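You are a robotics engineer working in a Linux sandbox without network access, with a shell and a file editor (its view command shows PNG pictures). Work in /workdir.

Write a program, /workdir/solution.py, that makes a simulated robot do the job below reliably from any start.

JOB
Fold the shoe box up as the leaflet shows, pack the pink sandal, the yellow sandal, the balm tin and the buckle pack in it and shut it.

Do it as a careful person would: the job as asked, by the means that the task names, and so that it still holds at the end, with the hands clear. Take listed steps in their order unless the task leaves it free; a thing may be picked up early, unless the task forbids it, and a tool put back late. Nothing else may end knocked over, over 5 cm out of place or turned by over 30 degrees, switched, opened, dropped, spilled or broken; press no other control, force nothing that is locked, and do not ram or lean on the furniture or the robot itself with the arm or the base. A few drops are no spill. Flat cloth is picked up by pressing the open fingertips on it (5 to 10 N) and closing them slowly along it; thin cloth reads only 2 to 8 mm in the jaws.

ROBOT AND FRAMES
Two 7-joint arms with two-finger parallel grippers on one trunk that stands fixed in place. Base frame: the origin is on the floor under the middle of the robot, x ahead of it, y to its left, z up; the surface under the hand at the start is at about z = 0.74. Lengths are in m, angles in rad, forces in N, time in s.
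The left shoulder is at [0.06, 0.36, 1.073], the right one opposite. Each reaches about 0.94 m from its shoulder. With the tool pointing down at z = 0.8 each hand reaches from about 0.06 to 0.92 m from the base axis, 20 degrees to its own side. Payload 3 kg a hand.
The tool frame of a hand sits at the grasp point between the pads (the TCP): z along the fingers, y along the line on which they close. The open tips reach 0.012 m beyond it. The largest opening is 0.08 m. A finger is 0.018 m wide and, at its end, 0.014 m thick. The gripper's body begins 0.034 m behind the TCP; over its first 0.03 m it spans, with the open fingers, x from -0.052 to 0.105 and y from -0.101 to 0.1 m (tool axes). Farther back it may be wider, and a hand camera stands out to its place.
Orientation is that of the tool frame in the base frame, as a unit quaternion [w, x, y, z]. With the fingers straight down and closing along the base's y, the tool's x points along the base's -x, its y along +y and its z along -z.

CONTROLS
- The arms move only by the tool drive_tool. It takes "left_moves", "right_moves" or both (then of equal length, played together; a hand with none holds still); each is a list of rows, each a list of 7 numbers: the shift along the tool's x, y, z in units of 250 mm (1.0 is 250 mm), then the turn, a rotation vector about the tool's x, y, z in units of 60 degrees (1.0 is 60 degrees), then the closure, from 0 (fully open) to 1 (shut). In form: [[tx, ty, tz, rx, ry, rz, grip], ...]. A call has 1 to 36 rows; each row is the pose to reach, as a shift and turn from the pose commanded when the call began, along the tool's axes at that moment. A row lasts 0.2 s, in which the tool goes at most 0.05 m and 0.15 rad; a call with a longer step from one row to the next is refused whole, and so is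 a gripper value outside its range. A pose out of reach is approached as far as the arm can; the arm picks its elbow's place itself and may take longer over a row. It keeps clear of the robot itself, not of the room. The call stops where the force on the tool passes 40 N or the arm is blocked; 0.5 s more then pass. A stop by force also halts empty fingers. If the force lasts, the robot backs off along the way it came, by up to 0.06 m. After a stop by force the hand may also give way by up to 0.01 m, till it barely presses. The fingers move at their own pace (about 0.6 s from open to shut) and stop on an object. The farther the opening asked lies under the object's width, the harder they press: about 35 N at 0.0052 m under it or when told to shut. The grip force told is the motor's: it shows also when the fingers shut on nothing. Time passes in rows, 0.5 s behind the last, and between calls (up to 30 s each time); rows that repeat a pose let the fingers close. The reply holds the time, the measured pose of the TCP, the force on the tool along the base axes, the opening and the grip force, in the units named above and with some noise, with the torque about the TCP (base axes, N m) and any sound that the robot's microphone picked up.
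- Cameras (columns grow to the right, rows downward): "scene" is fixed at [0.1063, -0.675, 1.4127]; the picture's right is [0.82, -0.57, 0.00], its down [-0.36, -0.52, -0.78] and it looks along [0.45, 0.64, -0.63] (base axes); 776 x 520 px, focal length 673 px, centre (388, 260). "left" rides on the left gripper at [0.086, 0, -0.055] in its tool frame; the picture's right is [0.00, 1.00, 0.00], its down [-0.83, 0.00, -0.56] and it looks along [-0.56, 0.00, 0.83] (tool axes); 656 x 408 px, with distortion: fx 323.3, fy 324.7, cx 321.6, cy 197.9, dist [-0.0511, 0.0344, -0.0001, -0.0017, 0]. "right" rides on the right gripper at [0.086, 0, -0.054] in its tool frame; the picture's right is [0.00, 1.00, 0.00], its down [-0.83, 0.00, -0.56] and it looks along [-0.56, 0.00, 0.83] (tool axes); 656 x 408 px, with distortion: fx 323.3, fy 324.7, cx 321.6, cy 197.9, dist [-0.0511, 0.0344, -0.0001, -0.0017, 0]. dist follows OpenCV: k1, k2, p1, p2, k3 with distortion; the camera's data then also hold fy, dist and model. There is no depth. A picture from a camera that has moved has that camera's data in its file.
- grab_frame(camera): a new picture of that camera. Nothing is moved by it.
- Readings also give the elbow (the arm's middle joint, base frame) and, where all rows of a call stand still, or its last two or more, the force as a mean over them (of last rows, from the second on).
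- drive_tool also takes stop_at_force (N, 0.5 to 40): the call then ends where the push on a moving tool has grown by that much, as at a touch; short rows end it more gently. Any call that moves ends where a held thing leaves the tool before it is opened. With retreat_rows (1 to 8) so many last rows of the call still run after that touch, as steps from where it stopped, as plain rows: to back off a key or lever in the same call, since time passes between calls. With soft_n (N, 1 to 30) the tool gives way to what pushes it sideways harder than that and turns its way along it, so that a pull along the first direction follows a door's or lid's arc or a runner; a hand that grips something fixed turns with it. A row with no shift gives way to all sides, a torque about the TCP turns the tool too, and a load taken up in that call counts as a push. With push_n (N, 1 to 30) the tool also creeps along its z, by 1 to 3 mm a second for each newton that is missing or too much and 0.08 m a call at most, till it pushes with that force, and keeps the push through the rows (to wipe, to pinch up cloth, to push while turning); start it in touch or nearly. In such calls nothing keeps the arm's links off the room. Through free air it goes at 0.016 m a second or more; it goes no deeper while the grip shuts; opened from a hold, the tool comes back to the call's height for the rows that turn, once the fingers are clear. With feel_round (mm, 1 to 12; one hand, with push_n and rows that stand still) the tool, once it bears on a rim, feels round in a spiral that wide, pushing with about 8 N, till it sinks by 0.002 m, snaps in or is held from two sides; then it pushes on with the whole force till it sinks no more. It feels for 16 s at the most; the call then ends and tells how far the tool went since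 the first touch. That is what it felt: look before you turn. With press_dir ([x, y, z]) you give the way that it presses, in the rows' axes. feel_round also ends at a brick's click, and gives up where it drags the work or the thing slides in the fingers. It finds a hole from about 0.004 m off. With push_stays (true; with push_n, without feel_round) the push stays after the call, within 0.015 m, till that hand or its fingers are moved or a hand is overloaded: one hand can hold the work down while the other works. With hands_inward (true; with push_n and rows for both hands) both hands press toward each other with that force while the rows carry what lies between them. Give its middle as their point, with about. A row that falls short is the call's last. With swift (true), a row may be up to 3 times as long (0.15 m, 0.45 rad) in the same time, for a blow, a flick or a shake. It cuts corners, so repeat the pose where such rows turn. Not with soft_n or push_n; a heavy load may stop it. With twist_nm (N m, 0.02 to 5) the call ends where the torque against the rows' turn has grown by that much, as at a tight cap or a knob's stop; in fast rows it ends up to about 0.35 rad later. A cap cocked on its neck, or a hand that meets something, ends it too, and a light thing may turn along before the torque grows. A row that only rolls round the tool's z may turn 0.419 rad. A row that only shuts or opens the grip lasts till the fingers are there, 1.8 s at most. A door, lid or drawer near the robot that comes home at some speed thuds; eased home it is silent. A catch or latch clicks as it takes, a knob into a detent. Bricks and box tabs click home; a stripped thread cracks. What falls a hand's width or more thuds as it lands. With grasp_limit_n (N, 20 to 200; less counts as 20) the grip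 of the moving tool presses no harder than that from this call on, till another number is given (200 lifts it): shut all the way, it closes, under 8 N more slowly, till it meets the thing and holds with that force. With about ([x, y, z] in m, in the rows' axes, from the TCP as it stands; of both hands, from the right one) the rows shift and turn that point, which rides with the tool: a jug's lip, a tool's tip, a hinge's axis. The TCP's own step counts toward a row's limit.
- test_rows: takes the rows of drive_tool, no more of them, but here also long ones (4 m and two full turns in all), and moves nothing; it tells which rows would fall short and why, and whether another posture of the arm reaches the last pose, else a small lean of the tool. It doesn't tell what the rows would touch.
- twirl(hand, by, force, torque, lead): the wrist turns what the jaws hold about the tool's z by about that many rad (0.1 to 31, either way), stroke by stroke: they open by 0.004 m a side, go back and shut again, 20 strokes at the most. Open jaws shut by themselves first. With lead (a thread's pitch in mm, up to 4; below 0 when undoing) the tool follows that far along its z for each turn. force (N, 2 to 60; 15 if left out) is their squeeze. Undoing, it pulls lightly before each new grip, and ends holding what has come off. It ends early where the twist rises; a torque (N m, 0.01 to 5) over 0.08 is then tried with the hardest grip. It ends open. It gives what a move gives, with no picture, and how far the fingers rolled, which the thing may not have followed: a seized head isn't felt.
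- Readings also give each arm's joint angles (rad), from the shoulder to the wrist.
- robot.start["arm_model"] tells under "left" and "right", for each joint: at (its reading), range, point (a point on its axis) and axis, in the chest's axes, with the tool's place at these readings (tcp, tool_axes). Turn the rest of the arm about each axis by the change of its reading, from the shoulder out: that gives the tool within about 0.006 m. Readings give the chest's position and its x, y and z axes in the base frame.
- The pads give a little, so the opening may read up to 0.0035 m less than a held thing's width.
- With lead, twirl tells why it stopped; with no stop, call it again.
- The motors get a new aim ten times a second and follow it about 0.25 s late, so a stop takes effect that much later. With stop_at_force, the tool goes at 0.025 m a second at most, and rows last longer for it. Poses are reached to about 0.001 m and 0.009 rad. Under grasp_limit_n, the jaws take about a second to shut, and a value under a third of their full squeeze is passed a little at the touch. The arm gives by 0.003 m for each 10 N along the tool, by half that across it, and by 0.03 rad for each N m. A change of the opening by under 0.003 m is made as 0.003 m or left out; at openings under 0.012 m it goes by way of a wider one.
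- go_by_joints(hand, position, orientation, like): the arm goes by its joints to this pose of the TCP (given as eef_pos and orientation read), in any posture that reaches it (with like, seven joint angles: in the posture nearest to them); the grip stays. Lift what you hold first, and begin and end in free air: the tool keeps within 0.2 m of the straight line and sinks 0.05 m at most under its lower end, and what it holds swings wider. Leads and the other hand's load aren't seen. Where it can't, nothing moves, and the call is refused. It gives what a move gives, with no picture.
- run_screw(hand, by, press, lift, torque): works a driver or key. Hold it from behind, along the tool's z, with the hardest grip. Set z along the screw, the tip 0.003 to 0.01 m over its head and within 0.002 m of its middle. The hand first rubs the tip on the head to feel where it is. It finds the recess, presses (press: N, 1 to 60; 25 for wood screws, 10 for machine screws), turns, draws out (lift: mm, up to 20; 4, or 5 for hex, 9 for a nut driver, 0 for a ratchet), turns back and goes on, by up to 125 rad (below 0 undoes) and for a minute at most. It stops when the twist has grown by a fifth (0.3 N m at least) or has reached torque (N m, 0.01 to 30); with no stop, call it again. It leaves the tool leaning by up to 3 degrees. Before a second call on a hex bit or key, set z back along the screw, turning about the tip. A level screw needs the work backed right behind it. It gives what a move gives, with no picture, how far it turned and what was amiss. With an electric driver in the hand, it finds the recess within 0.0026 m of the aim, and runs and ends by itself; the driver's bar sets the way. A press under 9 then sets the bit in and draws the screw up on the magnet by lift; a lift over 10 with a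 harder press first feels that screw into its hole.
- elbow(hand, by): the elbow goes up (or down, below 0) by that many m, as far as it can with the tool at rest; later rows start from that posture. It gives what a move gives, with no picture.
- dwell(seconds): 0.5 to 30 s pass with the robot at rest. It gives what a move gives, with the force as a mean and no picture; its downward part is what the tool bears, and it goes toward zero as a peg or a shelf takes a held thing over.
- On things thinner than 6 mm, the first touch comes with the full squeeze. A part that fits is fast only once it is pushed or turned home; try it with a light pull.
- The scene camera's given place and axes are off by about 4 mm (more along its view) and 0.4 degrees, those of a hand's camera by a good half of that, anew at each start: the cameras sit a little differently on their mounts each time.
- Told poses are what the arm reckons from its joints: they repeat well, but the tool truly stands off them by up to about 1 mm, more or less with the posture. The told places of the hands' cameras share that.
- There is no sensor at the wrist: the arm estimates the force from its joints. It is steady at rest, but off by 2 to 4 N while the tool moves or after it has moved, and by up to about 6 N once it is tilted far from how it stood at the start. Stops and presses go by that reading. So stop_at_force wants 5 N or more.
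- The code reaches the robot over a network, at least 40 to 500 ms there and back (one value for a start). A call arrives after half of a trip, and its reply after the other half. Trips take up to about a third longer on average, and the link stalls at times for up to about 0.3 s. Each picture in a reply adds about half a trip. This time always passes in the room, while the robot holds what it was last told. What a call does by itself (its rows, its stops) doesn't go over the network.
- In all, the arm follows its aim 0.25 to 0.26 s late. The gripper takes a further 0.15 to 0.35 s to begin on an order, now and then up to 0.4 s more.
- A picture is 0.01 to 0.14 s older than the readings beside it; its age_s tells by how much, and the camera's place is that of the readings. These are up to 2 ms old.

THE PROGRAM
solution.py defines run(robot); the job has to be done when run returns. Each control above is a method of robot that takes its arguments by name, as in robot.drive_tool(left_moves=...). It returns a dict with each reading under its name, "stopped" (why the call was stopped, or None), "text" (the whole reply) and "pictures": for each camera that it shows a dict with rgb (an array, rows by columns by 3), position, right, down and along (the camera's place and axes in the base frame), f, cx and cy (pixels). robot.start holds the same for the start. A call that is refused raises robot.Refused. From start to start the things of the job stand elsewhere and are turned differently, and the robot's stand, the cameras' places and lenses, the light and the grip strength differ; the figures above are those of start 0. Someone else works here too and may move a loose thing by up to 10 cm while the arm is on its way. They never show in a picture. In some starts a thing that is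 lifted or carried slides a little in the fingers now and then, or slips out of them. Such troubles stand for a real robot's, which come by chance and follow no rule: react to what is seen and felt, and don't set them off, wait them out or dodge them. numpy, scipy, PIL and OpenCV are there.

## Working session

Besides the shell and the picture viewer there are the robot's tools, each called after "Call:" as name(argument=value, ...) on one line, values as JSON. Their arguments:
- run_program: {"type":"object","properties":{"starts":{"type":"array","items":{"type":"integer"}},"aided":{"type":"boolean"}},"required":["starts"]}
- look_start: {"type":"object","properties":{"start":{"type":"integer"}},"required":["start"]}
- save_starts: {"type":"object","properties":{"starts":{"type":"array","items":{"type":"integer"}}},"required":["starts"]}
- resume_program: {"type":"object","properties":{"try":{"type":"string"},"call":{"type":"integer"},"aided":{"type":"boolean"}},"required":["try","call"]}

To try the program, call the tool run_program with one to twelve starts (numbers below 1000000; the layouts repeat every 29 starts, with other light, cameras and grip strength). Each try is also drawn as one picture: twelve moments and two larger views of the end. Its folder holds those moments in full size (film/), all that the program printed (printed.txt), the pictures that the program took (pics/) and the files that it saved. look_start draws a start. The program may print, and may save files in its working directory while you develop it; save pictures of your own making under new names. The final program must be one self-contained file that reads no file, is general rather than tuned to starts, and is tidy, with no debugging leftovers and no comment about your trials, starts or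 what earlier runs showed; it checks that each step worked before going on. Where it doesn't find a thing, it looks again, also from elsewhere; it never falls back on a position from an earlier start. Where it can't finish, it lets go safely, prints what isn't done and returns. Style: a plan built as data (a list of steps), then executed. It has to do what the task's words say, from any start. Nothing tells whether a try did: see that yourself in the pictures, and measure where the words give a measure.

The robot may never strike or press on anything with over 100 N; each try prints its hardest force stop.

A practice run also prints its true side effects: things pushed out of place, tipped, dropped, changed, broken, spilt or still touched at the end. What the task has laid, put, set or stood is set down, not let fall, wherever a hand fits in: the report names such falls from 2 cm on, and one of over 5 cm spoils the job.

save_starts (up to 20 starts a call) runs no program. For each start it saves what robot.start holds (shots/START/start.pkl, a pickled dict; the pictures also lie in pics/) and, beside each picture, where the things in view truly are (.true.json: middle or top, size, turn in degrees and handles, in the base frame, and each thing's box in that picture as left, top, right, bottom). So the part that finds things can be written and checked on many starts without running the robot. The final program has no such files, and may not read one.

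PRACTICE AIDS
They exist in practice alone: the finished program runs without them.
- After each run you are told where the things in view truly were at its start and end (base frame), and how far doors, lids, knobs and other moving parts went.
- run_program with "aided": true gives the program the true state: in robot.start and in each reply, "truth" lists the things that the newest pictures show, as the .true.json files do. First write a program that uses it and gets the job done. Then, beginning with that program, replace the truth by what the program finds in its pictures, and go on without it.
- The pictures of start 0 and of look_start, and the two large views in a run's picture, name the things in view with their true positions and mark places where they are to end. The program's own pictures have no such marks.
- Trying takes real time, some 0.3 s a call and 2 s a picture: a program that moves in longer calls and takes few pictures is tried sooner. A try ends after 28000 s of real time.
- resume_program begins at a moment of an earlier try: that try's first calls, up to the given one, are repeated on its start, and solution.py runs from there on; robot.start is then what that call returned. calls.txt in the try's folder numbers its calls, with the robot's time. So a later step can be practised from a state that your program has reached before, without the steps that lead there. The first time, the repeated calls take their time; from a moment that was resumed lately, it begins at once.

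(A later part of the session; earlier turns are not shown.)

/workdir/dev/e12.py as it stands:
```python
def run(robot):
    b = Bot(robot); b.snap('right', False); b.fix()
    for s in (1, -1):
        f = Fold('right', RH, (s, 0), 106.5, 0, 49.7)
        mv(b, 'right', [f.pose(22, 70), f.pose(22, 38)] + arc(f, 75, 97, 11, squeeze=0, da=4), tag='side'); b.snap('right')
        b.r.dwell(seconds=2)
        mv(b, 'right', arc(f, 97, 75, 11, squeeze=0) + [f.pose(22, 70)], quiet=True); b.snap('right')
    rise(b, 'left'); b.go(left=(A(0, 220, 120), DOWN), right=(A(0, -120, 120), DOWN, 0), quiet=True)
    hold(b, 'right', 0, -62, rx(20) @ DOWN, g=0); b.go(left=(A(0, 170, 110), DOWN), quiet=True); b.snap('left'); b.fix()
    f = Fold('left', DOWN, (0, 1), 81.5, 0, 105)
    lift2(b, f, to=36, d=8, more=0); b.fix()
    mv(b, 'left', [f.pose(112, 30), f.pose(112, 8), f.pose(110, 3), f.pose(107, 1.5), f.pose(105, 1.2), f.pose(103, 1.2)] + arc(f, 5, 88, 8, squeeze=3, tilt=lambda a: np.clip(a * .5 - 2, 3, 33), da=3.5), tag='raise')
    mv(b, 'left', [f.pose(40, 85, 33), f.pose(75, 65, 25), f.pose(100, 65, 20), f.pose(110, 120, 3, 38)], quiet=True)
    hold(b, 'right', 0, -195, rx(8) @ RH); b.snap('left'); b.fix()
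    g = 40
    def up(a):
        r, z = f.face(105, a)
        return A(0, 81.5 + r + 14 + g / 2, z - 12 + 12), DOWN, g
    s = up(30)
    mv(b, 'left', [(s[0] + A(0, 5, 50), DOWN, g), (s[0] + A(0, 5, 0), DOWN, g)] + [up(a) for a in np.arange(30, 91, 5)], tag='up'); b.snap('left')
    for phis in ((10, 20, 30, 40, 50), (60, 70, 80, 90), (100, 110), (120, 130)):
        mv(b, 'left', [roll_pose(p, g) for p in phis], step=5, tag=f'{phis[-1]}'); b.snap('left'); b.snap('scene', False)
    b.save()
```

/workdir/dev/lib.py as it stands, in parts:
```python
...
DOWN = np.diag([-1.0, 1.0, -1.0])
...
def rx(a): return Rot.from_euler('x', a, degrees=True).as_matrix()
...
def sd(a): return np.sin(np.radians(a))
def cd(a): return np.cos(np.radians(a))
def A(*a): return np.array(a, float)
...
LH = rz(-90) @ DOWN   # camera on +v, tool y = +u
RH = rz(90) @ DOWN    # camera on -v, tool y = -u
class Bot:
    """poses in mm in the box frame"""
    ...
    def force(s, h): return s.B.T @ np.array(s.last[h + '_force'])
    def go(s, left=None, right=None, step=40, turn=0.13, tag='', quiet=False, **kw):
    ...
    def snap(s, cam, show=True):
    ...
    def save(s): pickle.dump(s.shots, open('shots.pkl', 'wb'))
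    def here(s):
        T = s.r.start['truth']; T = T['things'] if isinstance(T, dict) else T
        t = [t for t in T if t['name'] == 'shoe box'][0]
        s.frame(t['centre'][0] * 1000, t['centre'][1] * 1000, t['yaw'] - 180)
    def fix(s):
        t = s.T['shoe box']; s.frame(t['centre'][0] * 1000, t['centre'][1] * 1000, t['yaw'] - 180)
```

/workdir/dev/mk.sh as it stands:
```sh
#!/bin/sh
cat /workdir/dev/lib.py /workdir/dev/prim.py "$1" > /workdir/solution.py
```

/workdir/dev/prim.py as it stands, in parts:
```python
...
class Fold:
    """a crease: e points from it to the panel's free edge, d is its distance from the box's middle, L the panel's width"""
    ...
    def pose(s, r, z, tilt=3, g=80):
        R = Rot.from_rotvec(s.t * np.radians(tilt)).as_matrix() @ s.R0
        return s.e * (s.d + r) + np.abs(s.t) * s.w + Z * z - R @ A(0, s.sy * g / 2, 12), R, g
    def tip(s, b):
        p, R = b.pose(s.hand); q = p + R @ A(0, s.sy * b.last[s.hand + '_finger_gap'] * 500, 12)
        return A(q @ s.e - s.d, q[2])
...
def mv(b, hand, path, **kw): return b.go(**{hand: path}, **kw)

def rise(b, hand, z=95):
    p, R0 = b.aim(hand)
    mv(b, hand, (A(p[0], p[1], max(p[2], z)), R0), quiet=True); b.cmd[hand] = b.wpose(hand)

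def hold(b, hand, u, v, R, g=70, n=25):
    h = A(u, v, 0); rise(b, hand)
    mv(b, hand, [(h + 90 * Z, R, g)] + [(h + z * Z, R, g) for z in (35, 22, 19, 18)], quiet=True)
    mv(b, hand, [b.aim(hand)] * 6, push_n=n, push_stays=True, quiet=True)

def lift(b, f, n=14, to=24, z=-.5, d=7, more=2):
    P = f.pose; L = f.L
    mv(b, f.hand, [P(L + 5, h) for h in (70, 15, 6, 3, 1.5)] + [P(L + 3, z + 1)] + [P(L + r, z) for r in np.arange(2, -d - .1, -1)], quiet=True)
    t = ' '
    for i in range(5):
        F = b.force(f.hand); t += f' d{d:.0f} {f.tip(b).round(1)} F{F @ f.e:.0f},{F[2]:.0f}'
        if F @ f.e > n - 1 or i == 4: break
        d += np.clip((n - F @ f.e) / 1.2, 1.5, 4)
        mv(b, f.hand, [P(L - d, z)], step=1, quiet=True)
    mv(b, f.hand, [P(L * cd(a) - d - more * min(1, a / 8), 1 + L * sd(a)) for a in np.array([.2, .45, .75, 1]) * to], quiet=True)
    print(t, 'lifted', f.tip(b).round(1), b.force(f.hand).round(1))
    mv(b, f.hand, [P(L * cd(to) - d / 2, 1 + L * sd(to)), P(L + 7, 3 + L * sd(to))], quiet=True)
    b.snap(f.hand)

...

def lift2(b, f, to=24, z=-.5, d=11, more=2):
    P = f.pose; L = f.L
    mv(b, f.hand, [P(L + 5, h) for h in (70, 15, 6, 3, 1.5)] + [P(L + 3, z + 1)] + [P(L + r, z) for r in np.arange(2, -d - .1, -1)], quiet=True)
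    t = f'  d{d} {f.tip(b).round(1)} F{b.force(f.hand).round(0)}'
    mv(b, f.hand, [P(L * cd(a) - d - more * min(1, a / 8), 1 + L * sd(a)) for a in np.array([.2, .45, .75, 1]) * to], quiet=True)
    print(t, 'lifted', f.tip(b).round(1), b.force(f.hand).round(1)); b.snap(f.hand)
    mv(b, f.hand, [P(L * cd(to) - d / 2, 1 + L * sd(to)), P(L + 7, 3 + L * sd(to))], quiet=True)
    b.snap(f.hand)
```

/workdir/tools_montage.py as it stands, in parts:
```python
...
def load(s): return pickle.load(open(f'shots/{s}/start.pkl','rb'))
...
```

Call:
run_program(starts=[16], aided=true)

```text
start 16: the program ran to its end; ended at 76 s after 48 calls; force stops 2, the hardest at 40 N; side effects: bx box lid is still touched; picture: runs/037_start16/film.png
truly, at the start (base frame, m): shoe box middle [0.522, 0.097, 0.741], turned -175.0 degrees; pink sandal middle [0.419, 0.385, 0.76], turned 167.0 degrees; shoe box inside top [0.522, 0.096, 0.743], turned -175.0 degrees; yellow sandal middle [0.414, -0.405, 0.76], turned -136.0 degrees; balm tin middle [0.75, 0.258, 0.75], turned -134.0 degrees; buckle pack middle [0.554, -0.323, 0.751], turned -135.0 degrees; shoe box inner wall middle [0.509, 0.258, 0.741], turned to -0.0 degrees (shut 90.0, open 0.0); shoe box wall top middle [0.511, 0.231, 0.741], turned to -0.0 degrees (shut 90.0, open 0.0); shoe box front wall middle [0.513, 0.203, 0.741], turned to -0.0 degrees (shut 90.0, open 0.0); shoe box lid flap middle [0.548, -0.206, 0.741], turned to 0.0 degrees (shut 90.0, open 0.0); shoe box right front ear middle [0.383, 0.193, 0.741], turned to -0.0 degrees (shut 90.0, open 0.0); shoe box lid middle [0.54, -0.109, 0.741], turned to 0.0 degrees (shut 90.0, open 0.0); shoe box left front ear middle [0.644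, 0.215, 0.741], turned to -0.0 degrees (shut 90.0, open 0.0); shoe box left lid wing middle [0.66, -0.102, 0.741], turned to 0.0 degrees (shut 90.0, open 0.0); shoe box right side middle [0.392, 0.086, 0.741], turned to 0.0 degrees (shut 90.0, open 0.0); shoe box right lid wing middle [0.42, -0.123, 0.741], turned to 0.0 degrees (shut 90.0, open 0.0)
truly, at the end (base frame, m): shoe box middle [0.521, 0.094, 0.742], turned -175.0 degrees; pink sandal middle [0.419, 0.385, 0.76], turned 167.0 degrees; shoe box inside top [0.521, 0.093, 0.743], turned -175.0 degrees; yellow sandal middle [0.414, -0.405, 0.76], turned -136.0 degrees; balm tin middle [0.75, 0.258, 0.75], turned -134.0 degrees; buckle pack middle [0.554, -0.323, 0.751], turned -135.0 degrees; shoe box back wall middle [0.53, -0.012, 0.741], turned to -0.0 degrees (shut 90.0, open 0.0); shoe box lid middle [0.538, -0.112, 0.741], turned to 0.0 degrees (shut 90.0, open 0.0); shoe box left lid wing middle [0.659, -0.105, 0.743], turned to 5.3 degrees (shut 90.0, open 0.0); shoe box left back ear middle [0.66, 0.0, 0.742], turned to 0.0 degrees (shut 90.0, open 0.0); shoe box right lid wing middle [0.418, -0.126, 0.742], turned to 0.1 degrees (shut 90.0, open 0.0); shoe box right back ear middle [0.399, -0.022, 0.742], turned to 0.1 degrees (shut 90.0, open 0.0); shoe box lid flap middle [0.547, -0.208, 0.742], turned to 0.0 degrees (shut 90.0, open 0.0); box leaflet middle [0.835, -0.062, 0.873], turned -88.0 degrees; shoe box left side middle [0.651, 0.105, 0.742], turned to 0.0 degrees (shut 90.0, open 0.0); shoe box right side middle [0.39, 0.083, 0.742], turned to 0.1 degrees (shut 90.0, open 0.0)
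truly, parts that move: shoe box inner wall turns from 90 (shut) to 0 (open) degrees: -0 at the start, -0 to 1.3 on the way, 1.3 at the end; shoe box wall top turns from 90 (shut) to 0 (open) degrees: -0 at the start, -0 to 1.2 on the way, 1.2 at the end; shoe box front wall turns from 90 (shut) to 0 (open) degrees: -0 at the start, -0 to 0.8 on the way, 0.7 at the end; shoe box lid flap turns from 90 (shut) to 0 (open) degrees: 0 at the start, 0 to 0 on the way, 0 at the end; shoe box right front ear turns from 90 (shut) to 0 (open) degrees: -0 at the start, -0 to -0 on the way, 0 at the end; shoe box lid turns from 90 (shut) to 0 (open) degrees: 0 at the start, 0 to 0.1 on the way, 0 at the end; shoe box left front ear turns from 90 (shut) to 0 (open) degrees: -0 at the start, -0 to -0 on the way, 0 at the end; shoe box left lid wing turns from 90 (shut) to 0 (open) degrees: 0 at the start, 0 to 5.3 on the way, 5.3 at the end
   ! stopped in row 24 (left hand): the force on the tool passed its limit at 40 N (the readings are from after the stop); the commanded pose is now the measured one
z-3 d10 tilt0 [46.8  1.3] F[-2.  2.  3.] lifted [32.5 22.9] [-1.  1. -1.]
8   [left] box [ 6. -1.  1.] yaw -177.0 tilt 0
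10   [left] box [ 6. -1.  1.] yaw -177.0 tilt 0
   ! stopped in row 23 (right hand): the force on the tool passed its limit at 40 N (the readings are from after the stop); the commanded pose is now the measured one
z-3 d10 tilt-3 [52.7  6.1] F[-2.  2.  1.] lifted [31.2 22.8] [-2.  1. -1.]
14   [left] box [-12.  -1.   2.] yaw -175.0 tilt 0
16   [left] box [-12.  -1.   1.] yaw -175.0 tilt 0
z-3 d7 tilt0 [103.9   2.1] F[-2. 20. 12.] lifted [77.9 62.7] [ 1.  1. -1.]
27   [left] box [0. 0. 1.] yaw -175.0 tilt 0 fw=0.8 wt=1.2 iw=1.3
29   [left] box [0. 1. 1.] yaw -175.0 tilt 0 iw=1.3 wt=1.2 fw=0.8
z-3 d10 tilt0 [36.7  2. ] F[-22.  -3.  19.] lifted [24.3 19.7] [-2.  1. -0.]
39   [right] box [ 3. -0.  2.] yaw -174.0 tilt 0 fw=0.7
41   [right] box [ 3. -0.  2.] yaw -174.0 tilt 0 fw=0.7
z-3 d10 tilt2 [36.6  0.6] F[10. -2.  5.] lifted [24.4 19.3] [-0.  0.  1.]
45   [right] box [-1. -2.  2.] yaw -175.0 tilt 0 llw=5.3
47   [right] box [-1. -2.  2.] yaw -175.0 tilt 0 llw=5.3
```

```bash
cd /workdir; python3 - <<'E'
import pickle,cv2,numpy as np
s=pickle.load(open('runs/035_start16/shots.pkl','rb'))
ims=[]
for i in (6,10):
    im=cv2.rotate(s[i]['rgb'][:,:,::-1].copy(),cv2.ROTATE_180)[10:140,180:470]
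    im=(255*(im/255.)**0.45).astype('u1')
    ims.append(cv2.resize(im,None,fx=4,fy=4,interpolation=cv2.INTER_CUBIC))
cv2.imwrite('tmp/a.png',np.vstack(ims))
E
```

```text
(no output)
```

View /workdir/tmp/a.png

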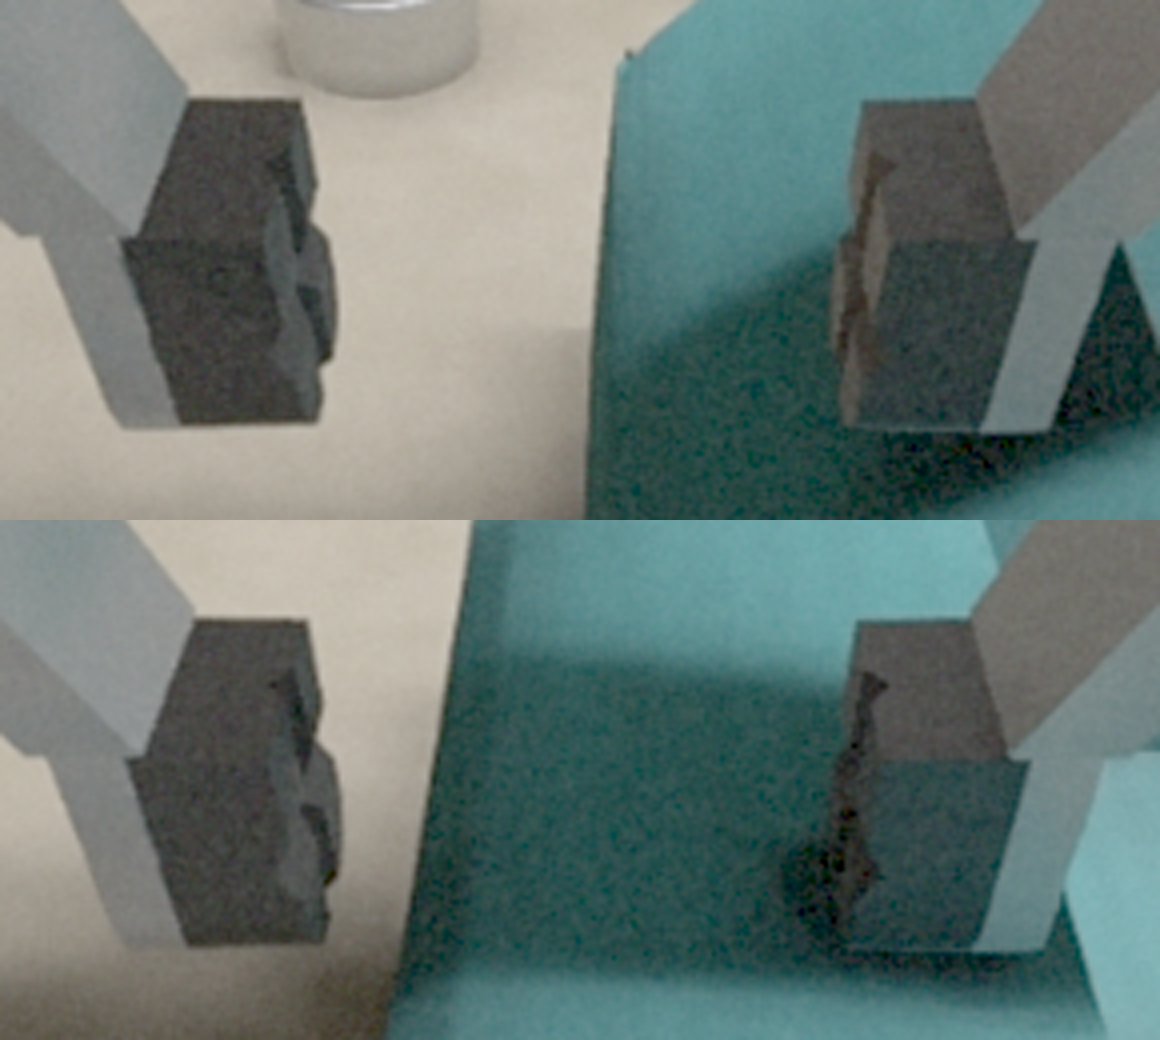

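```bash
cd /workdir; cat > dev/e13.py <<'E'
def angle(b, name): return b.T['shoe box ' + name]['now']
def table(b, f, tilt):
    P = lambda r, h: f.pose(r, h, tilt)
    mv(b, f.hand, [P(f.L + 8, h) for h in (70, 15, 6, 3, 2, 1, 0, -1, -2, -2)], quiet=True)
    z0 = f.tip(b)[1]; print('table', tilt, round(z0, 2), b.force(f.hand).round(0))
    mv(b, f.hand, [P(f.L + 8, 8)], quiet=True)
    return z0
def trial(b, f, name, z0, tilt, h0, h1, d, to=11):
    L = f.L
    P = lambda r, h: f.pose(r, h + z0, tilt)
    mv(b, f.hand, [P(L + 4, h) for h in (6, 3, 1.5, h0)] + [P(L + r, h0 + (h1 - h0) * np.clip(-r / d * 1.3, 0, 1)) for r in np.arange(3, -d - .1, -1)], quiet=True)
    t = f't{tilt} h{h0},{h1} d{d}: {(f.tip(b) - [L, z0]).round(1)} F{b.force(f.hand)[[0, 2]].round(0)}'
    mv(b, f.hand, [P(L * cd(a) - d - 2 * min(1, a / 8), L * sd(a)) for a in np.array([.3, .65, 1]) * to], quiet=True)
    t += f' > {(f.tip(b) - [L, z0]).round(1)} F{b.force(f.hand)[[0, 2]].round(0)}'
    b.snap(f.hand, False); t += f' {angle(b, name):.1f}'
    b.r.dwell(seconds=1); b.snap(f.hand, False); print(t, f'{angle(b, name):.1f}')
    mv(b, f.hand, [P(L - d / 2, 9), P(L + 7, 9)], quiet=True)
    b.snap(f.hand, False); b.fix()

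def run(robot):
    b = Bot(robot); b.here()
    b.go(left=(A(60, 200, 200), LH, 80), right=(A(0, -200, 200), RH, 70), quiet=True)
    hold(b, 'right', 0, -46, rx(14) @ RH)
    b.snap('left', False); b.fix()
    for s, name, tilt in ((-1, 'right side', 3), (1, 'left side', 0), (-1, 'right side', -3), (1, 'left side', 6)):
        f = Fold('left', LH, (s, 0), 106.5, 52, 49.7)
        z0 = table(b, f, tilt)
        for h0, h1, d in ((.5, -1, 6), (.5, -1, 10), (.5, 0, 8), (.5, -2, 8)):
            trial(b, f, name, z0, tilt, h0, h1, d)
        rise(b, 'left', 60)
E
dev/mk.sh dev/e13.py
```

```text
(no output)
```

Call:
run_program(starts=[16], aided=true)

```text
start 16: the program ran to its end; ended at 161 s after 129 calls; force stops 3, the hardest at 40 N; side effects: bx box is still touched; picture: runs/038_start16/film.png
truly, at the start (base frame, m): shoe box middle [0.522, 0.097, 0.741], turned -175.0 degrees; pink sandal middle [0.419, 0.385, 0.76], turned 167.0 degrees; shoe box inside top [0.522, 0.096, 0.743], turned -175.0 degrees; yellow sandal middle [0.414, -0.405, 0.76], turned -136.0 degrees; balm tin middle [0.75, 0.258, 0.75], turned -134.0 degrees; buckle pack middle [0.554, -0.323, 0.751], turned -135.0 degrees; shoe box inner wall middle [0.509, 0.258, 0.741], turned to -0.0 degrees (shut 90.0, open 0.0); shoe box wall top middle [0.511, 0.231, 0.741], turned to -0.0 degrees (shut 90.0, open 0.0); shoe box front wall middle [0.513, 0.203, 0.741], turned to -0.0 degrees (shut 90.0, open 0.0); shoe box lid flap middle [0.548, -0.206, 0.741], turned to 0.0 degrees (shut 90.0, open 0.0); shoe box right front ear middle [0.383, 0.193, 0.741], turned to -0.0 degrees (shut 90.0, open 0.0); shoe box lid middle [0.54, -0.109, 0.741], turned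 to 0.0 degrees (shut 90.0, open 0.0); shoe box left front ear middle [0.644, 0.215, 0.741], turned to -0.0 degrees (shut 90.0, open 0.0); shoe box left lid wing middle [0.66, -0.102, 0.741], turned to 0.0 degrees (shut 90.0, open 0.0); shoe box right side middle [0.392, 0.086, 0.741], turned to 0.0 degrees (shut 90.0, open 0.0); shoe box right lid wing middle [0.42, -0.123, 0.741], turned to 0.0 degrees (shut 90.0, open 0.0)
truly, at the end (base frame, m): shoe box middle [0.565, 0.096, 0.742], turned 179.0 degrees; pink sandal middle [0.419, 0.385, 0.76], turned 167.0 degrees; shoe box inside top [0.564, 0.095, 0.743], turned 179.0 degrees; yellow sandal middle [0.414, -0.405, 0.76], turned -136.0 degrees; balm tin middle [0.75, 0.258, 0.75], turned -134.0 degrees; buckle pack middle [0.554, -0.323, 0.751], turned -135.0 degrees; shoe box back wall middle [0.562, -0.01, 0.742], turned to 0.0 degrees (shut 90.0, open 0.0); shoe box left side middle [0.696, 0.094, 0.742], turned to 0.0 degrees (shut 90.0, open 0.0); shoe box left front ear middle [0.698, 0.201, 0.742], turned to 0.0 degrees (shut 90.0, open 0.0); shoe box right side middle [0.433, 0.099, 0.742], turned to 0.0 degrees (shut 90.0, open 0.0); shoe box right back ear middle [0.431, -0.007, 0.742], turned to 0.1 degrees (shut 90.0, open 0.0); shoe box front wall middle [0.567, 0.203, 0.742], turned to 0.0 degrees (shut 90.0, open 0.0); shoe box lid middle [0.56, -0.111, 0.741], turned to -0.0 degrees (shut 90.0, open 0.0); shoe box wall top middle [0.567, 0.23, 0.742], turned to -0.0 degrees (shut 90.0, open 0.0); shoe box left back ear middle [0.693, -0.012, 0.742], turned to 0.0 degrees (shut 90.0, open 0.0); shoe box right front ear middle [0.436, 0.206, 0.742], turned to 0.0 degrees (shut 90.0, open 0.0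)
truly, parts that move: shoe box inner wall turns from 90 (shut) to 0 (open) degrees: -0 at the start, -0 to -0 on the way, -0 at the end; shoe box wall top turns from 90 (shut) to 0 (open) degrees: -0 at the start, -0 to -0 on the way, -0 at the end; shoe box front wall turns from 90 (shut) to 0 (open) degrees: -0 at the start, -0 to -0 on the way, 0 at the end; shoe box lid flap turns from 90 (shut) to 0 (open) degrees: 0 at the start, 0 to 0 on the way, 0 at the end; shoe box right front ear turns from 90 (shut) to 0 (open) degrees: -0 at the start, -0 to -0 on the way, 0 at the end; shoe box lid turns from 90 (shut) to 0 (open) degrees: 0 at the start, 0 to 0 on the way, -0 at the end; shoe box left front ear turns from 90 (shut) to 0 (open) degrees: -0 at the start, -0 to -0 on the way, 0 at the end; shoe box left lid wing turns from 90 (shut) to 0 (open) degrees: 0 at the start, 0 to 0 on the way, 0 at the end
table 3 0.62 [-1.  1.  6.]
t3 h0.5,-1 d6: [-2.3  0.3] F[-7.  4.] > [-4.8  8.5] F[-9. -3.] 9.8 9.8
t3 h0.5,-1 d10: [-3.3  0.4] F[-15.   5.] > [-6.3  8.5] F[-13.  -3.] 9.5 9.5
t3 h0.5,0 d8: [-1.5  0.2] F[-15.   3.] > [-3.6  8. ] F[-15.  -2.] 8.9 8.9
t3 h0.5,-2 d8: [-1.  -0.1] F[-17.   8.] > [-3.1  7.9] F[-16.  -2.] 9.3 9.3
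   ! stopped in row 1 (right hand): the force on the tool passed its limit at 40 N (the readings are from after the stop); the commanded pose is now the measured one
table 0 1.96 [-3.  2.  8.]
t0 h0.5,-1 d6: [-5.3  0.6] F[3. 2.] > [-8.8  9.9] F[-1. -3.] -0.0 -0.0
t0 h0.5,-1 d10: [-9.1  0.9] F[2. 2.] > [-12.8  10.4] F[-0. -1.] -0.0 -0.0
t0 h0.5,0 d8: [-7.2  1.3] F[2. 0.] > [-10.5  10.6] F[ 1. -0.] -0.0 -0.0
t0 h0.5,-2 d8: [-6.7  0.7] F[1. 3.] > [-10.9  10.4] F[-1. -2.] 0.0 0.0
table -3 4.34 [-6.  7. 22.]
t-3 h0.5,-1 d6: [-5.4  1.6] F[-10.  11.] > [-8.5  8.4] F[-2. -1.] 0.0 0.0
t-3 h0.5,-1 d10: [-9.4  1.5] F[-8.  9.] > [-12.7   8.7] F[ 0. -1.] 0.0 0.0
t-3 h0.5,0 d8: [-8.7  1.9] F[-5.  6.] > [-11.1   8.5] F[ 0. -2.] 0.0 0.0
t-3 h0.5,-2 d8: [-7.8  1. ] F[-9. 13.] > [-10.5   8.2] F[-1. -1.] 0.0 0.0
   ! stopped in row 9 (left hand): the force on the tool passed its limit at 40 N (the readings are from after the stop); the commanded pose is now the measured one
table 6 64.24 [ 1. -0. -1.]
   ! stopped in row 2 (left hand): the force on the tool passed its limit at 40 N (the readings are from after the stop); the commanded pose is now the measured one
t6 h0.5,-1 d6: [-5.8 -1.2] F[ 0. -1.] > [-9.3  8.7] F[ 1. -2.] 0.0 0.0
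t6 h0.5,-1 d10: [-10.3  -0.9] F[ 2. -0.] > [-12.4   9.3] F[ 0. -2.] 0.0 0.0
t6 h0.5,0 d8: [-7.3  0.5] F[0. 1.] > [-10.5   9.5] F[-1. -1.] 0.0 0.0
t6 h0.5,-2 d8: [-7.4 -1.7] F[ 1. -2.] > [-10.4   9.3] F[-1. -2.] 0.0 0.0
```

```bash
cd /workdir; python3 - <<'E'
s=open('dev/e13.py').read()
s=s[:s.index('def run')].replace("b.force(f.hand)[[0, 2]].round(0)","A(b.force(f.hand) @ f.e, b.force(f.hand)[2]).round(0)").replace("P(L - d / 2, 9), P(L + 7, 9)","P(L * cd(to) - d / 2, L * sd(to)), P(L + 7, L * sd(to))").replace("- 2 * min(1, a / 8)","- more * min(1, a / 8)").replace("to=11)","to=11, more=2)")
s+='''
def run(robot):
    b = Bot(robot); b.here()
    b.go(left=(A(0, 220, 150), DOWN), right=(A(0, -120, 150), DOWN, 0), quiet=True)
    f = Fold('left', DOWN, (0, 1), 81.5, 0, 105)
    for tilt in (3, 2.3, 5):
        hold(b, 'right', 0, -62, rx(20) @ DOWN, g=0, n=22); b.snap('left', False); b.fix()
        z0 = table(b, f, tilt)
        for h0, h1, d in ((.5, -1, 4), (.5, -1, 8), (.5, -2, 6), (.5, -3, 8)):
            trial(b, f, 'front wall', z0, tilt, h0, h1, d, to=20, more=0)
        rise(b, 'left', 60)
'''
open('dev/e13.py','w').write(s)
E
dev/mk.sh dev/e13.py
```

```text
(no output)
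```

Call:
run_program(starts=[16], aided=true)

```text
start 16: the program ran to its end; ended at 126 s after 106 calls; force stops 0; side effects: bx box is still touched; picture: runs/039_start16/film.png
truly, at the start (base frame, m): shoe box middle [0.522, 0.097, 0.741], turned -175.0 degrees; pink sandal middle [0.419, 0.385, 0.76], turned 167.0 degrees; shoe box inside top [0.522, 0.096, 0.743], turned -175.0 degrees; yellow sandal middle [0.414, -0.405, 0.76], turned -136.0 degrees; balm tin middle [0.75, 0.258, 0.75], turned -134.0 degrees; buckle pack middle [0.554, -0.323, 0.751], turned -135.0 degrees; shoe box inner wall middle [0.509, 0.258, 0.741], turned to -0.0 degrees (shut 90.0, open 0.0); shoe box wall top middle [0.511, 0.231, 0.741], turned to -0.0 degrees (shut 90.0, open 0.0); shoe box front wall middle [0.513, 0.203, 0.741], turned to -0.0 degrees (shut 90.0, open 0.0); shoe box lid flap middle [0.548, -0.206, 0.741], turned to 0.0 degrees (shut 90.0, open 0.0); shoe box right front ear middle [0.383, 0.193, 0.741], turned to -0.0 degrees (shut 90.0, open 0.0); shoe box lid middle [0.54, -0.109, 0.741], turned to 0.0 degrees (shut 90.0, open 0.0); shoe box left front ear middle [0.644, 0.215, 0.741], turned to -0.0 degrees (shut 90.0, open 0.0); shoe box left lid wing middle [0.66, -0.102, 0.741], turned to 0.0 degrees (shut 90.0, open 0.0); shoe box right side middle [0.392, 0.086, 0.741], turned to 0.0 degrees (shut 90.0, open 0.0); shoe box right lid wing middle [0.42, -0.123, 0.741], turned to 0.0 degrees (shut 90.0, open 0.0)
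truly, at the end (base frame, m): shoe box middle [0.527, 0.104, 0.741], turned -175.0 degrees; pink sandal middle [0.419, 0.385, 0.76], turned 167.0 degrees; shoe box inside top [0.527, 0.102, 0.743], turned -175.0 degrees; yellow sandal middle [0.414, -0.405, 0.76], turned -136.0 degrees; balm tin middle [0.75, 0.258, 0.75], turned -134.0 degrees; buckle pack middle [0.554, -0.323, 0.751], turned -135.0 degrees; shoe box back wall middle [0.536, -0.002, 0.742], turned to 0.0 degrees (shut 90.0, open 0.0); shoe box inner wall middle [0.513, 0.265, 0.742], turned to -0.1 degrees (shut 90.0, open 0.0); shoe box wall top middle [0.516, 0.237, 0.742], turned to -0.3 degrees (shut 90.0, open 0.0); shoe box front wall middle [0.518, 0.21, 0.742], turned to 0.5 degrees (shut 90.0, open 0.0); shoe box left back ear middle [0.667, 0.01, 0.742], turned to 0.1 degrees (shut 90.0, open 0.0); shoe box right back ear middle [0.406, -0.013, 0.742], turned to 0.1 degrees (shut 90.0, open 0.0); shoe box left side middle [0.658, 0.115, 0.742], turned to 0.0 degrees (shut 90.0, open 0.0); shoe box lid middle [0.545, -0.103, 0.742], turned to -0.0 degrees (shut 90.0, open 0.0); shoe box left front ear middle [0.648, 0.222, 0.742], turned to 0.1 degrees (shut 90.0, open 0.0); shoe box left lid wing middle [0.666, -0.095, 0.742], turned to 0.0 degrees (shut 90.0, open 0.0)
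truly, parts that move: shoe box inner wall turns from 90 (shut) to 0 (open) degrees: -0 at the start, -0.2 to 12.2 on the way, -0.1 at the end; shoe box wall top turns from 90 (shut) to 0 (open) degrees: -0 at the start, -0.3 to 13 on the way, -0.3 at the end; shoe box front wall turns from 90 (shut) to 0 (open) degrees: -0 at the start, -0 to 12.4 on the way, 0.5 at the end; shoe box lid flap turns from 90 (shut) to 0 (open) degrees: 0 at the start, 0 to 0 on the way, 0 at the end; shoe box right front ear turns from 90 (shut) to 0 (open) degrees: -0 at the start, -0 to 0.2 on the way, 0.1 at the end; shoe box lid turns from 90 (shut) to 0 (open) degrees: 0 at the start, 0 to 0 on the way, -0 at the end; shoe box left front ear turns from 90 (shut) to 0 (open) degrees: -0 at the start, -0 to 0.2 on the way, 0.1 at the end; shoe box left lid wing turns from 90 (shut) to 0 (open) degrees: 0 at the start, 0 to 0 on the way, 0 at the end
table 3 0.67 [-1.  1.  5.]
t3 h0.5,-1 d4: [-0.9  0.4] F[10.  3.] > [-10.5  36.5] F[2. 0.] 0.2 0.2
t3 h0.5,-1 d8: [-1.7  0.1] F[14.  4.] > [-10.6  36.6] F[ 9. -1.] 11.0 11.0
t3 h0.5,-2 d6: [-1.1  0.1] F[11.  5.] > [-9.2 36.3] F[10.  1.] 11.1 11.1
t3 h0.5,-3 d8: [-1.9 -0.4] F[14.  6.] > [-10.8  36.7] F[12. -1.] 10.1 10.1
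table 2.3 0.43 [-3.  1.  6.]
t2.3 h0.5,-1 d4: [-1.7  0. ] F[9. 2.] > [-8.8 35.7] F[ 7. -4.] 12.4 12.4
t2.3 h0.5,-1 d8: [-2.2  0.2] F[18.  4.] > [-11.3  37. ] F[10. -0.] 10.6 10.6
t2.3 h0.5,-2 d6: [-1.2  0. ] F[12.  6.] > [-9.7 37. ] F[ 9. -2.] 11.6 11.6
t2.3 h0.5,-3 d8: [-1.4  0.2] F[21.  8.] > [-10.9  37.2] F[14.  3.] 9.3 9.3
table 5 1.21 [-2.  2.  6.]
t5 h0.5,-1 d4: [-1.7  0.2] F[9. 1.] > [-11.2  35.8] F[ 3. -2.] 0.2 0.2
t5 h0.5,-1 d8: [-2.1 -0.1] F[14.  3.] > [-11.5  36.4] F[10. -0.] 10.0 9.9
t5 h0.5,-2 d6: [-1.4  0. ] F[11.  4.] > [-9.4 35.7] F[9. 1.] 11.2 11.2
t5 h0.5,-3 d8: [-1.1 -0.3] F[18.  6.] > [-10.7  36.2] F[9. 1.] 10.0 10.0
```

```bash
cd /workdir
python3 - <<'E'
s=open('dev/prim.py').read()
s=s[:s.index('def lift2')]
s+='''
def table(b, f, tilt=2.5):
    P = lambda r, h: f.pose(r, h, tilt)
    mv(b, f.hand, [P(f.L + 6, h) for h in (70, 15, 6, 3, 2, 1, 0, -1, -2, -2)], quiet=True)
    return f.tip(b)[1]

def lift2(b, f, to=24, d=10, more=2, tilt=2.5):
    L = f.L; z0 = table(b, f)
    P = lambda r, h: f.pose(r, h + z0, tilt)
    mv(b, f.hand, [P(L + 6, 2), P(L + 4, 1)] + [P(L + r, .5 - 2.5 * np.clip(-r / d * 1.3, 0, 1)) for r in np.arange(3, -d - .1, -1)], quiet=True)
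    t = f'  z0 {z0:.1f} d{d} {(f.tip(b) - [L, z0]).round(1)} F{b.force(f.hand) @ f.e:.0f}'
    n = int(L * sd(to) / 8) + 1
    mv(b, f.hand, [P(L * cd(a) - d - more * min(1, a / 8), L * sd(a)) for a in np.r_[.4, 1:n + .1] / n * to], quiet=True)
    print(t, 'lifted', f.tip(b).round(1), f'F{b.force(f.hand) @ f.e:.0f}')
    mv(b, f.hand, [P(L * cd(to) - d / 2, L * sd(to)), P(L + 7, 2 + L * sd(to))], quiet=True)
    b.snap(f.hand)
    return z0
'''
s=s.replace("g=70, n=25","g=70, n=22")
open('dev/prim.py','w').write(s)
s=open('dev/e12.py').read()
a=s.index("    for s in (1, -1):"); e=s.index("    f = Fold('left', DOWN")
s=s[:a].replace("'right', False","'left', False")+s[e:]
s=s.replace("to=36, d=8","to=32, d=8")
open('dev/e12.py','w').write(s)
E
dev/mk.sh dev/e12.py; cut -c1-60 runs/036_start16/calls.txt | sed -n 78,84p | tr '\n' ';'
```

```text
78 170.5 s drive_tool;79 172.8 s drive_tool;80 174.6 s drive_tool;81 175.7 s drive_tool;82 175.8 s grab_frame;83 180.0 s drive_tool;84 181.5 s drive_tool;
```

Call:
resume_program(try="036_start16", call=81, aided=true)

```text
start 16: the program ran to its end; ended at 216 s after 26 calls; force stops 0; side effects: bx box lid is still touched; picture: runs/040_start16/film.png
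truly, at the start (base frame, m): shoe box middle [0.522, 0.097, 0.741], turned -175.0 degrees; pink sandal middle [0.419, 0.385, 0.76], turned 167.0 degrees; shoe box inside top [0.522, 0.096, 0.743], turned -175.0 degrees; yellow sandal middle [0.414, -0.405, 0.76], turned -136.0 degrees; balm tin middle [0.75, 0.258, 0.75], turned -134.0 degrees; buckle pack middle [0.554, -0.323, 0.751], turned -135.0 degrees; shoe box inner wall middle [0.509, 0.258, 0.741], turned to -0.0 degrees (shut 90.0, open 0.0); shoe box wall top middle [0.511, 0.231, 0.741], turned to -0.0 degrees (shut 90.0, open 0.0); shoe box front wall middle [0.513, 0.203, 0.741], turned to -0.0 degrees (shut 90.0, open 0.0); shoe box lid flap middle [0.548, -0.206, 0.741], turned to 0.0 degrees (shut 90.0, open 0.0); shoe box right front ear middle [0.383, 0.193, 0.741], turned to -0.0 degrees (shut 90.0, open 0.0); shoe box lid middle [0.54, -0.109, 0.741], turned to 0.0 degrees (shut 90.0, open 0.0); shoe box left front ear middle [0.644, 0.215, 0.741], turned to -0.0 degrees (shut 90.0, open 0.0); shoe box left lid wing middle [0.66, -0.102, 0.741], turned to 0.0 degrees (shut 90.0, open 0.0); shoe box right side middle [0.392, 0.086, 0.741], turned to 0.0 degrees (shut 90.0, open 0.0); shoe box right lid wing middle [0.42, -0.123, 0.741], turned to 0.0 degrees (shut 90.0, open 0.0)
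truly, at the end (base frame, m): shoe box middle [0.529, 0.104, 0.742], turned -175.0 degrees; shoe box inside top [0.529, 0.102, 0.743], turned -175.0 degrees; yellow sandal middle [0.414, -0.405, 0.76], turned -136.0 degrees; buckle pack middle [0.554, -0.323, 0.751], turned -135.0 degrees; shoe box lid middle [0.546, -0.103, 0.741], turned to 0.0 degrees (shut 90.0, open 0.0); shoe box front wall middle [0.52, 0.209, 0.742], turned to 0.3 degrees (shut 90.0, open 0.0); shoe box wall top middle [0.517, 0.237, 0.742], turned to -0.2 degrees (shut 90.0, open 0.0); shoe box left front ear middle [0.599, 0.192, 0.766], turned to 82.2 degrees (shut 90.0, open 0.0); shoe box right front ear middle [0.445, 0.178, 0.766], turned to 84.1 degrees (shut 90.0, open 0.0); shoe box back wall middle [0.538, -0.002, 0.741], turned to -0.0 degrees (shut 90.0, open 0.0); shoe box inner wall middle [0.515, 0.264, 0.742], turned to -0.1 degrees (shut 90.0, open 0.0); shoe box lid flap middle [0.555, -0.199, 0.741], turned to 0.0 degrees (shut 90.0, open 0.0); shoe box left lid wing middle [0.667, -0.096, 0.742], turned to 0.0 degrees (shut 90.0, open 0.0); shoe box right lid wing middle [0.426, -0.116, 0.742], turned to 0.1 degrees (shut 90.0, open 0.0); shoe box left side middle [0.635, 0.113, 0.766], turned to 90.4 degrees (shut 90.0, open 0.0); shoe box left back ear middle [0.614, 0.032, 0.766], turned to 88.9 degrees (shut 90.0, open 0.0)
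truly, parts that move: shoe box inner wall turns from 90 (shut) to 0 (open) degrees: -0 at the start, -0.1 to 0.4 on the way, -0.1 at the end; shoe box wall top turns from 90 (shut) to 0 (open) degrees: -0 at the start, -0.2 to -0 on the way, -0.2 at the end; shoe box front wall turns from 90 (shut) to 0 (open) degrees: -0 at the start, -0.4 to 0.4 on the way, 0.3 at the end; shoe box lid flap turns from 90 (shut) to 0 (open) degrees: 0 at the start, 0 to 0 on the way, 0 at the end; shoe box right front ear turns from 90 (shut) to 0 (open) degrees: -0 at the start, -0 to 84.2 on the way, 84.1 at the end; shoe box lid turns from 90 (shut) to 0 (open) degrees: 0 at the start, -0.1 to 0 on the way, 0 at the end; shoe box left front ear turns from 90 (shut) to 0 (open) degrees: -0 at the start, -0 to 82.3 on the way, 82.2 at the end; shoe box left lid wing turns from 90 (shut) to 0 (open) degrees: 0 at the start, 0 to 0 on the way, 0 at the end
  z0 0.2 d8 [-1.6  0.2] F16 lifted [80.8 56.2] F2
6   [left] box [0. 0. 1.] yaw -175.0 tilt 0 rbe=86.9 lbe=88.9 rfe=84.1 lfe=82.2 rs=90.9 ls=90.4
7 raise l [ -0.1  58.7 130.4] e[-0.1 -0.6  0.2] F[-1.4  2.6 -0.3] g79.9 | r z16.3 F[-4.  -5.1 24.4]
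12   [left] box [0. 1. 1.] yaw -175.0 tilt 0 lbe=88.9 rbe=86.9
13 up l [ -0.4 116.5 106.6] e[-0.4 -0.5  0.1] F[-0.4  3.3 -2.1] g40.6 | r z15.8 F[-7.6 -3.6 20.1]
14   [left] box [0. 0. 2.] yaw -175.0 tilt 0 lfe=82.2 rfe=84.1
15 50 l [-0.2 77.9 99.9] e[-0.2 -0.4  0.5] F[-0.9  1.4 -0.9] g40.6 | r z15.8 F[-8.3 -4.2 21.1]
16   [left] box [0. 0. 2.] yaw -175.0 tilt 0 lfe=82.2 rfe=84.1 lbe=88.9
18 90 l [ 0.7 64.8 69.5] e[0.7 0.1 0.7] F[ 0.1  0.4 -0.9] g40.6 | r z15.8 F[-8.5 -4.  21.2]
19   [left] box [0. 0. 2.] yaw -175.0 tilt 0 lfe=82.2 rfe=84.1 ls=90.4
21 110 l [ 0.1 64.5 57.5] e[ 0.1 -0.8  0.6] F[-0.1  1.1  0.1] g40.6 | r z15.8 F[-8.  -4.  20.9]
22   [left] box [0. 0. 2.] yaw -175.0 tilt 0 lfe=82.2 rfe=84.1 ls=90.4
24 130 l [ 0.3 69.6 46.6] e[ 0.3 -0.2  0.6] F[-0.2  1.2 -0.5] g40.6 | r z15.8 F[-8.1 -4.3 21.1]
25   [left] box [0. 0. 2.] yaw -175.0 tilt 0 lfe=82.2 rfe=84.1 ls=90.4
```

```bash
cd /workdir; cat > dev/e14.py <<'E'
def run(robot):
    b = Bot(robot); b.snap('left', False); b.fix()
    f = Fold('left', DOWN, (0, 1), 81.5, 0, 105)
    L = f.L; z0 = table(b, f); d = 8
    P = lambda r, h: f.pose(r, h + z0, 2.5)
    mv(b, f.hand, [P(L + 6, 2), P(L + 4, 1)] + [P(L + r, .5 - 2.5 * np.clip(-r / d * 1.3, 0, 1)) for r in np.arange(3, -d - .1, -1)], quiet=True)
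    for a in (0, 2, 5, 9, 13, 17, 21, 25, 29, 33):
        if a: mv(b, f.hand, [P(L * cd(a) - d, L * sd(a))], quiet=True)
        b.snap('left', False); T = b.T
        an = np.cumsum([T['shoe box ' + n]['now'] for n in ('front wall', 'wall top', 'inner wall')])
        c = b.B.T @ (np.array(T['shoe box']['centre']) * 1000 - b.O)
        edge = A(c[1], 1.5) + sum(l * A(cd(x), sd(x)) for l, x in zip((49, 6.8, 49.2), an)) + 1.5 * A(sd(an[2]), -cd(an[2]))
        print(a, an.round(1), 'tip', f.tip(b).round(1), 'tip-corner', (f.tip(b) - edge).round(1), b.force('left').round(1), b.force('right').round(1))
    b.save()
E
dev/mk.sh dev/e14.py
```

```text
(no output)
```

Call:
resume_program(try="036_start16", call=81, aided=true)

```text
start 16: the program ran to its end; ended at 191 s after 22 calls; force stops 0; side effects: bx box is still touched; picture: runs/041_start16/film.png
truly, at the start (base frame, m): shoe box middle [0.522, 0.097, 0.741], turned -175.0 degrees; pink sandal middle [0.419, 0.385, 0.76], turned 167.0 degrees; shoe box inside top [0.522, 0.096, 0.743], turned -175.0 degrees; yellow sandal middle [0.414, -0.405, 0.76], turned -136.0 degrees; balm tin middle [0.75, 0.258, 0.75], turned -134.0 degrees; buckle pack middle [0.554, -0.323, 0.751], turned -135.0 degrees; shoe box inner wall middle [0.509, 0.258, 0.741], turned to -0.0 degrees (shut 90.0, open 0.0); shoe box wall top middle [0.511, 0.231, 0.741], turned to -0.0 degrees (shut 90.0, open 0.0); shoe box front wall middle [0.513, 0.203, 0.741], turned to -0.0 degrees (shut 90.0, open 0.0); shoe box lid flap middle [0.548, -0.206, 0.741], turned to 0.0 degrees (shut 90.0, open 0.0); shoe box right front ear middle [0.383, 0.193, 0.741], turned to -0.0 degrees (shut 90.0, open 0.0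); shoe box lid middle [0.54, -0.109, 0.741], turned to 0.0 degrees (shut 90.0, open 0.0); shoe box left front ear middle [0.644, 0.215, 0.741], turned to -0.0 degrees (shut 90.0, open 0.0); shoe box left lid wing middle [0.66, -0.102, 0.741], turned to 0.0 degrees (shut 90.0, open 0.0); shoe box right side middle [0.392, 0.086, 0.741], turned to 0.0 degrees (shut 90.0, open 0.0); shoe box right lid wing middle [0.42, -0.123, 0.741], turned to 0.0 degrees (shut 90.0, open 0.0)
truly, at the end (base frame, m): shoe box middle [0.53, 0.102, 0.741], turned -175.0 degrees; shoe box inside top [0.53, 0.101, 0.743], turned -175.0 degrees; yellow sandal middle [0.414, -0.405, 0.76], turned -136.0 degrees; balm tin middle [0.75, 0.258, 0.75], turned -134.0 degrees; buckle pack middle [0.554, -0.323, 0.751], turned -135.0 degrees; shoe box back wall middle [0.539, -0.004, 0.742], turned to 0.1 degrees (shut 90.0, open 0.0); shoe box wall top middle [0.518, 0.236, 0.742], turned to -0.3 degrees (shut 90.0, open 0.0); shoe box front wall middle [0.521, 0.208, 0.742], turned to 0.4 degrees (shut 90.0, open 0.0); shoe box inner wall middle [0.516, 0.263, 0.742], turned to -0.1 degrees (shut 90.0, open 0.0); shoe box right back ear middle [0.458, 0.016, 0.766], turned to 86.9 degrees (shut 90.0, open 0.0); shoe box left back ear middle [0.615, 0.031, 0.766], turned to 88.9 degrees (shut 90.0, open 0.0); shoe box right front ear middle [0.446, 0.177, 0.766], turned to 84.1 degrees (shut 90.0, open 0.0); shoe box left front ear middle [0.6, 0.191, 0.766], turned to 82.2 degrees (shut 90.0, open 0.0); shoe box right side middle [0.424, 0.093, 0.766], turned to 90.9 degrees (shut 90.0, open 0.0); shoe box left side middle [0.635, 0.111, 0.766], turned to 90.4 degrees (shut 90.0, open 0.0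); shoe box lid middle [0.547, -0.104, 0.742], turned to -0.1 degrees (shut 90.0, open 0.0)
truly, parts that move: shoe box inner wall turns from 90 (shut) to 0 (open) degrees: -0 at the start, -0.1 to 11.1 on the way, -0.1 at the end; shoe box wall top turns from 90 (shut) to 0 (open) degrees: -0 at the start, -0.3 to 12 on the way, -0.3 at the end; shoe box front wall turns from 90 (shut) to 0 (open) degrees: -0 at the start, -0 to 11.3 on the way, 0.4 at the end; shoe box lid flap turns from 90 (shut) to 0 (open) degrees: 0 at the start, 0 to 0 on the way, 0 at the end; shoe box right front ear turns from 90 (shut) to 0 (open) degrees: -0 at the start, -0 to 84.1 on the way, 84.1 at the end; shoe box lid turns from 90 (shut) to 0 (open) degrees: 0 at the start, -0.1 to 0 on the way, -0.1 at the end; shoe box left front ear turns from 90 (shut) to 0 (open) degrees: -0 at the start, -0 to 82.2 on the way, 82.2 at the end; shoe box left lid wing turns from 90 (shut) to 0 (open) degrees: 0 at the start, 0 to 0 on the way, 0 at the end
0 [-0.  0.  0.] tip [103.    0.3] tip-corner [-2.   0.3] [-2.2 16.5  6.8] [-4.4 -5.1 23. ]
2 [1.7 2.2 2.5] tip [102.8   4.3] tip-corner [-1.2  0.5] [-0.3 13.2 -0.8] [-3.2 -5.8 22.9]
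5 [2.9 5.4 7.5] tip [101.9   9.6] tip-corner [-1.8  0.1] [-0.1 12.  -1.1] [-3.6 -6.3 23. ]
9 [ 4.2  9.9 15.2] tip [100.5  17.5] tip-corner [-2.  -0.2] [-0.8 13.5 -0.2] [-3.7 -6.6 23. ]
13 [ 6.3 14.6 22.3] tip [98.4 25.5] tip-corner [-2.  -0.4] [ 1.9 13.   0.3] [-3.2 -6.6 22.8]
17 [ 8.3 19.  28.9] tip [96.  32.5] tip-corner [-1.8 -0.7] [-0.2 10.7  1.7] [-3.6 -6.7 23.4]
21 [11.3 23.3 34.4] tip [93.2 38.7] tip-corner [-1.5 -1.6] [ 1.7 10.3  1.4] [-3.4 -6.6 23.2]
25 [0.4 0.1 0. ] tip [86.6 44.8] tip-corner [-17.3  44.4] [0.4 1.5 0. ] [-3.4 -6.3 23.3]
29 [0.4 0.1 0. ] tip [83.9 51.6] tip-corner [-20.   51.3] [ 0.9 -0.4 -2.5] [-2.9 -5.8 22.6]
33 [0.4 0.1 0. ] tip [80.  58.1] tip-corner [-23.9  57.8] [ 0.1 -0.3 -1.5] [-3.  -5.5 23.1]
```

```bash
cd /workdir; cat > dev/e14.py <<'E'
class Flank(Fold):
    """pushes with the fingers' sides"""
    def pose(s, r, z, tilt=-1.5, g=50):
        R = Rot.from_rotvec(s.t * np.radians(tilt)).as_matrix() @ s.R0
        sx = -np.sign(s.e @ s.R0[:, 0])
        return s.e * (s.d + r) + np.abs(s.t) * s.w + Z * z - R @ A(sx * 9, 0, 12), R, g
    def tip(s, b):
        p, R = b.pose(s.hand); q = p + R @ A(-np.sign(s.e @ s.R0[:, 0]) * 9, 0, 12)
        return A(q @ s.e - s.d, q[2])
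def run(robot):
    b = Bot(robot); b.snap('left', False); b.fix()
    b.go(left=(A(0, 190, 100), LH, 50), quiet=True)
    f = Flank('left', LH, (0, 1), 81.5, 0, 105)
    L = f.L; z0 = table(b, f, -1.5); d = 8; print(z0)
    P = lambda r, h: f.pose(r, h + z0, -1.5)
    mv(b, f.hand, [P(L + 6, 2), P(L + 4, 1)] + [P(L + r, .5 - 2.5 * np.clip(-r / d * 1.3, 0, 1)) for r in np.arange(3, -d - .1, -1)], quiet=True)
    for a in (0, 2, 5, 9, 13, 17, 21, 25, 29, 33, 38, 44, 50):
        if a: mv(b, f.hand, [P(L * cd(a) - d, L * sd(a))], quiet=True)
        b.snap('left', False); T = b.T
        an = np.cumsum([T['shoe box ' + n]['now'] for n in ('front wall', 'wall top', 'inner wall')])
        c = b.B.T @ (np.array(T['shoe box']['centre']) * 1000 - b.O)
        edge = A(c[1], 1.5) + sum(l * A(cd(x), sd(x)) for l, x in zip((49, 6.8, 49.2), an)) + 1.5 * A(sd(an[2]), -cd(an[2]))
        print(a, an.round(1), 'tip', f.tip(b).round(1), 'tip-corner', (f.tip(b) - edge).round(1), b.force('left').round(1))
    b.save()
E
dev/mk.sh dev/e14.py
```

```text
(no output)
```

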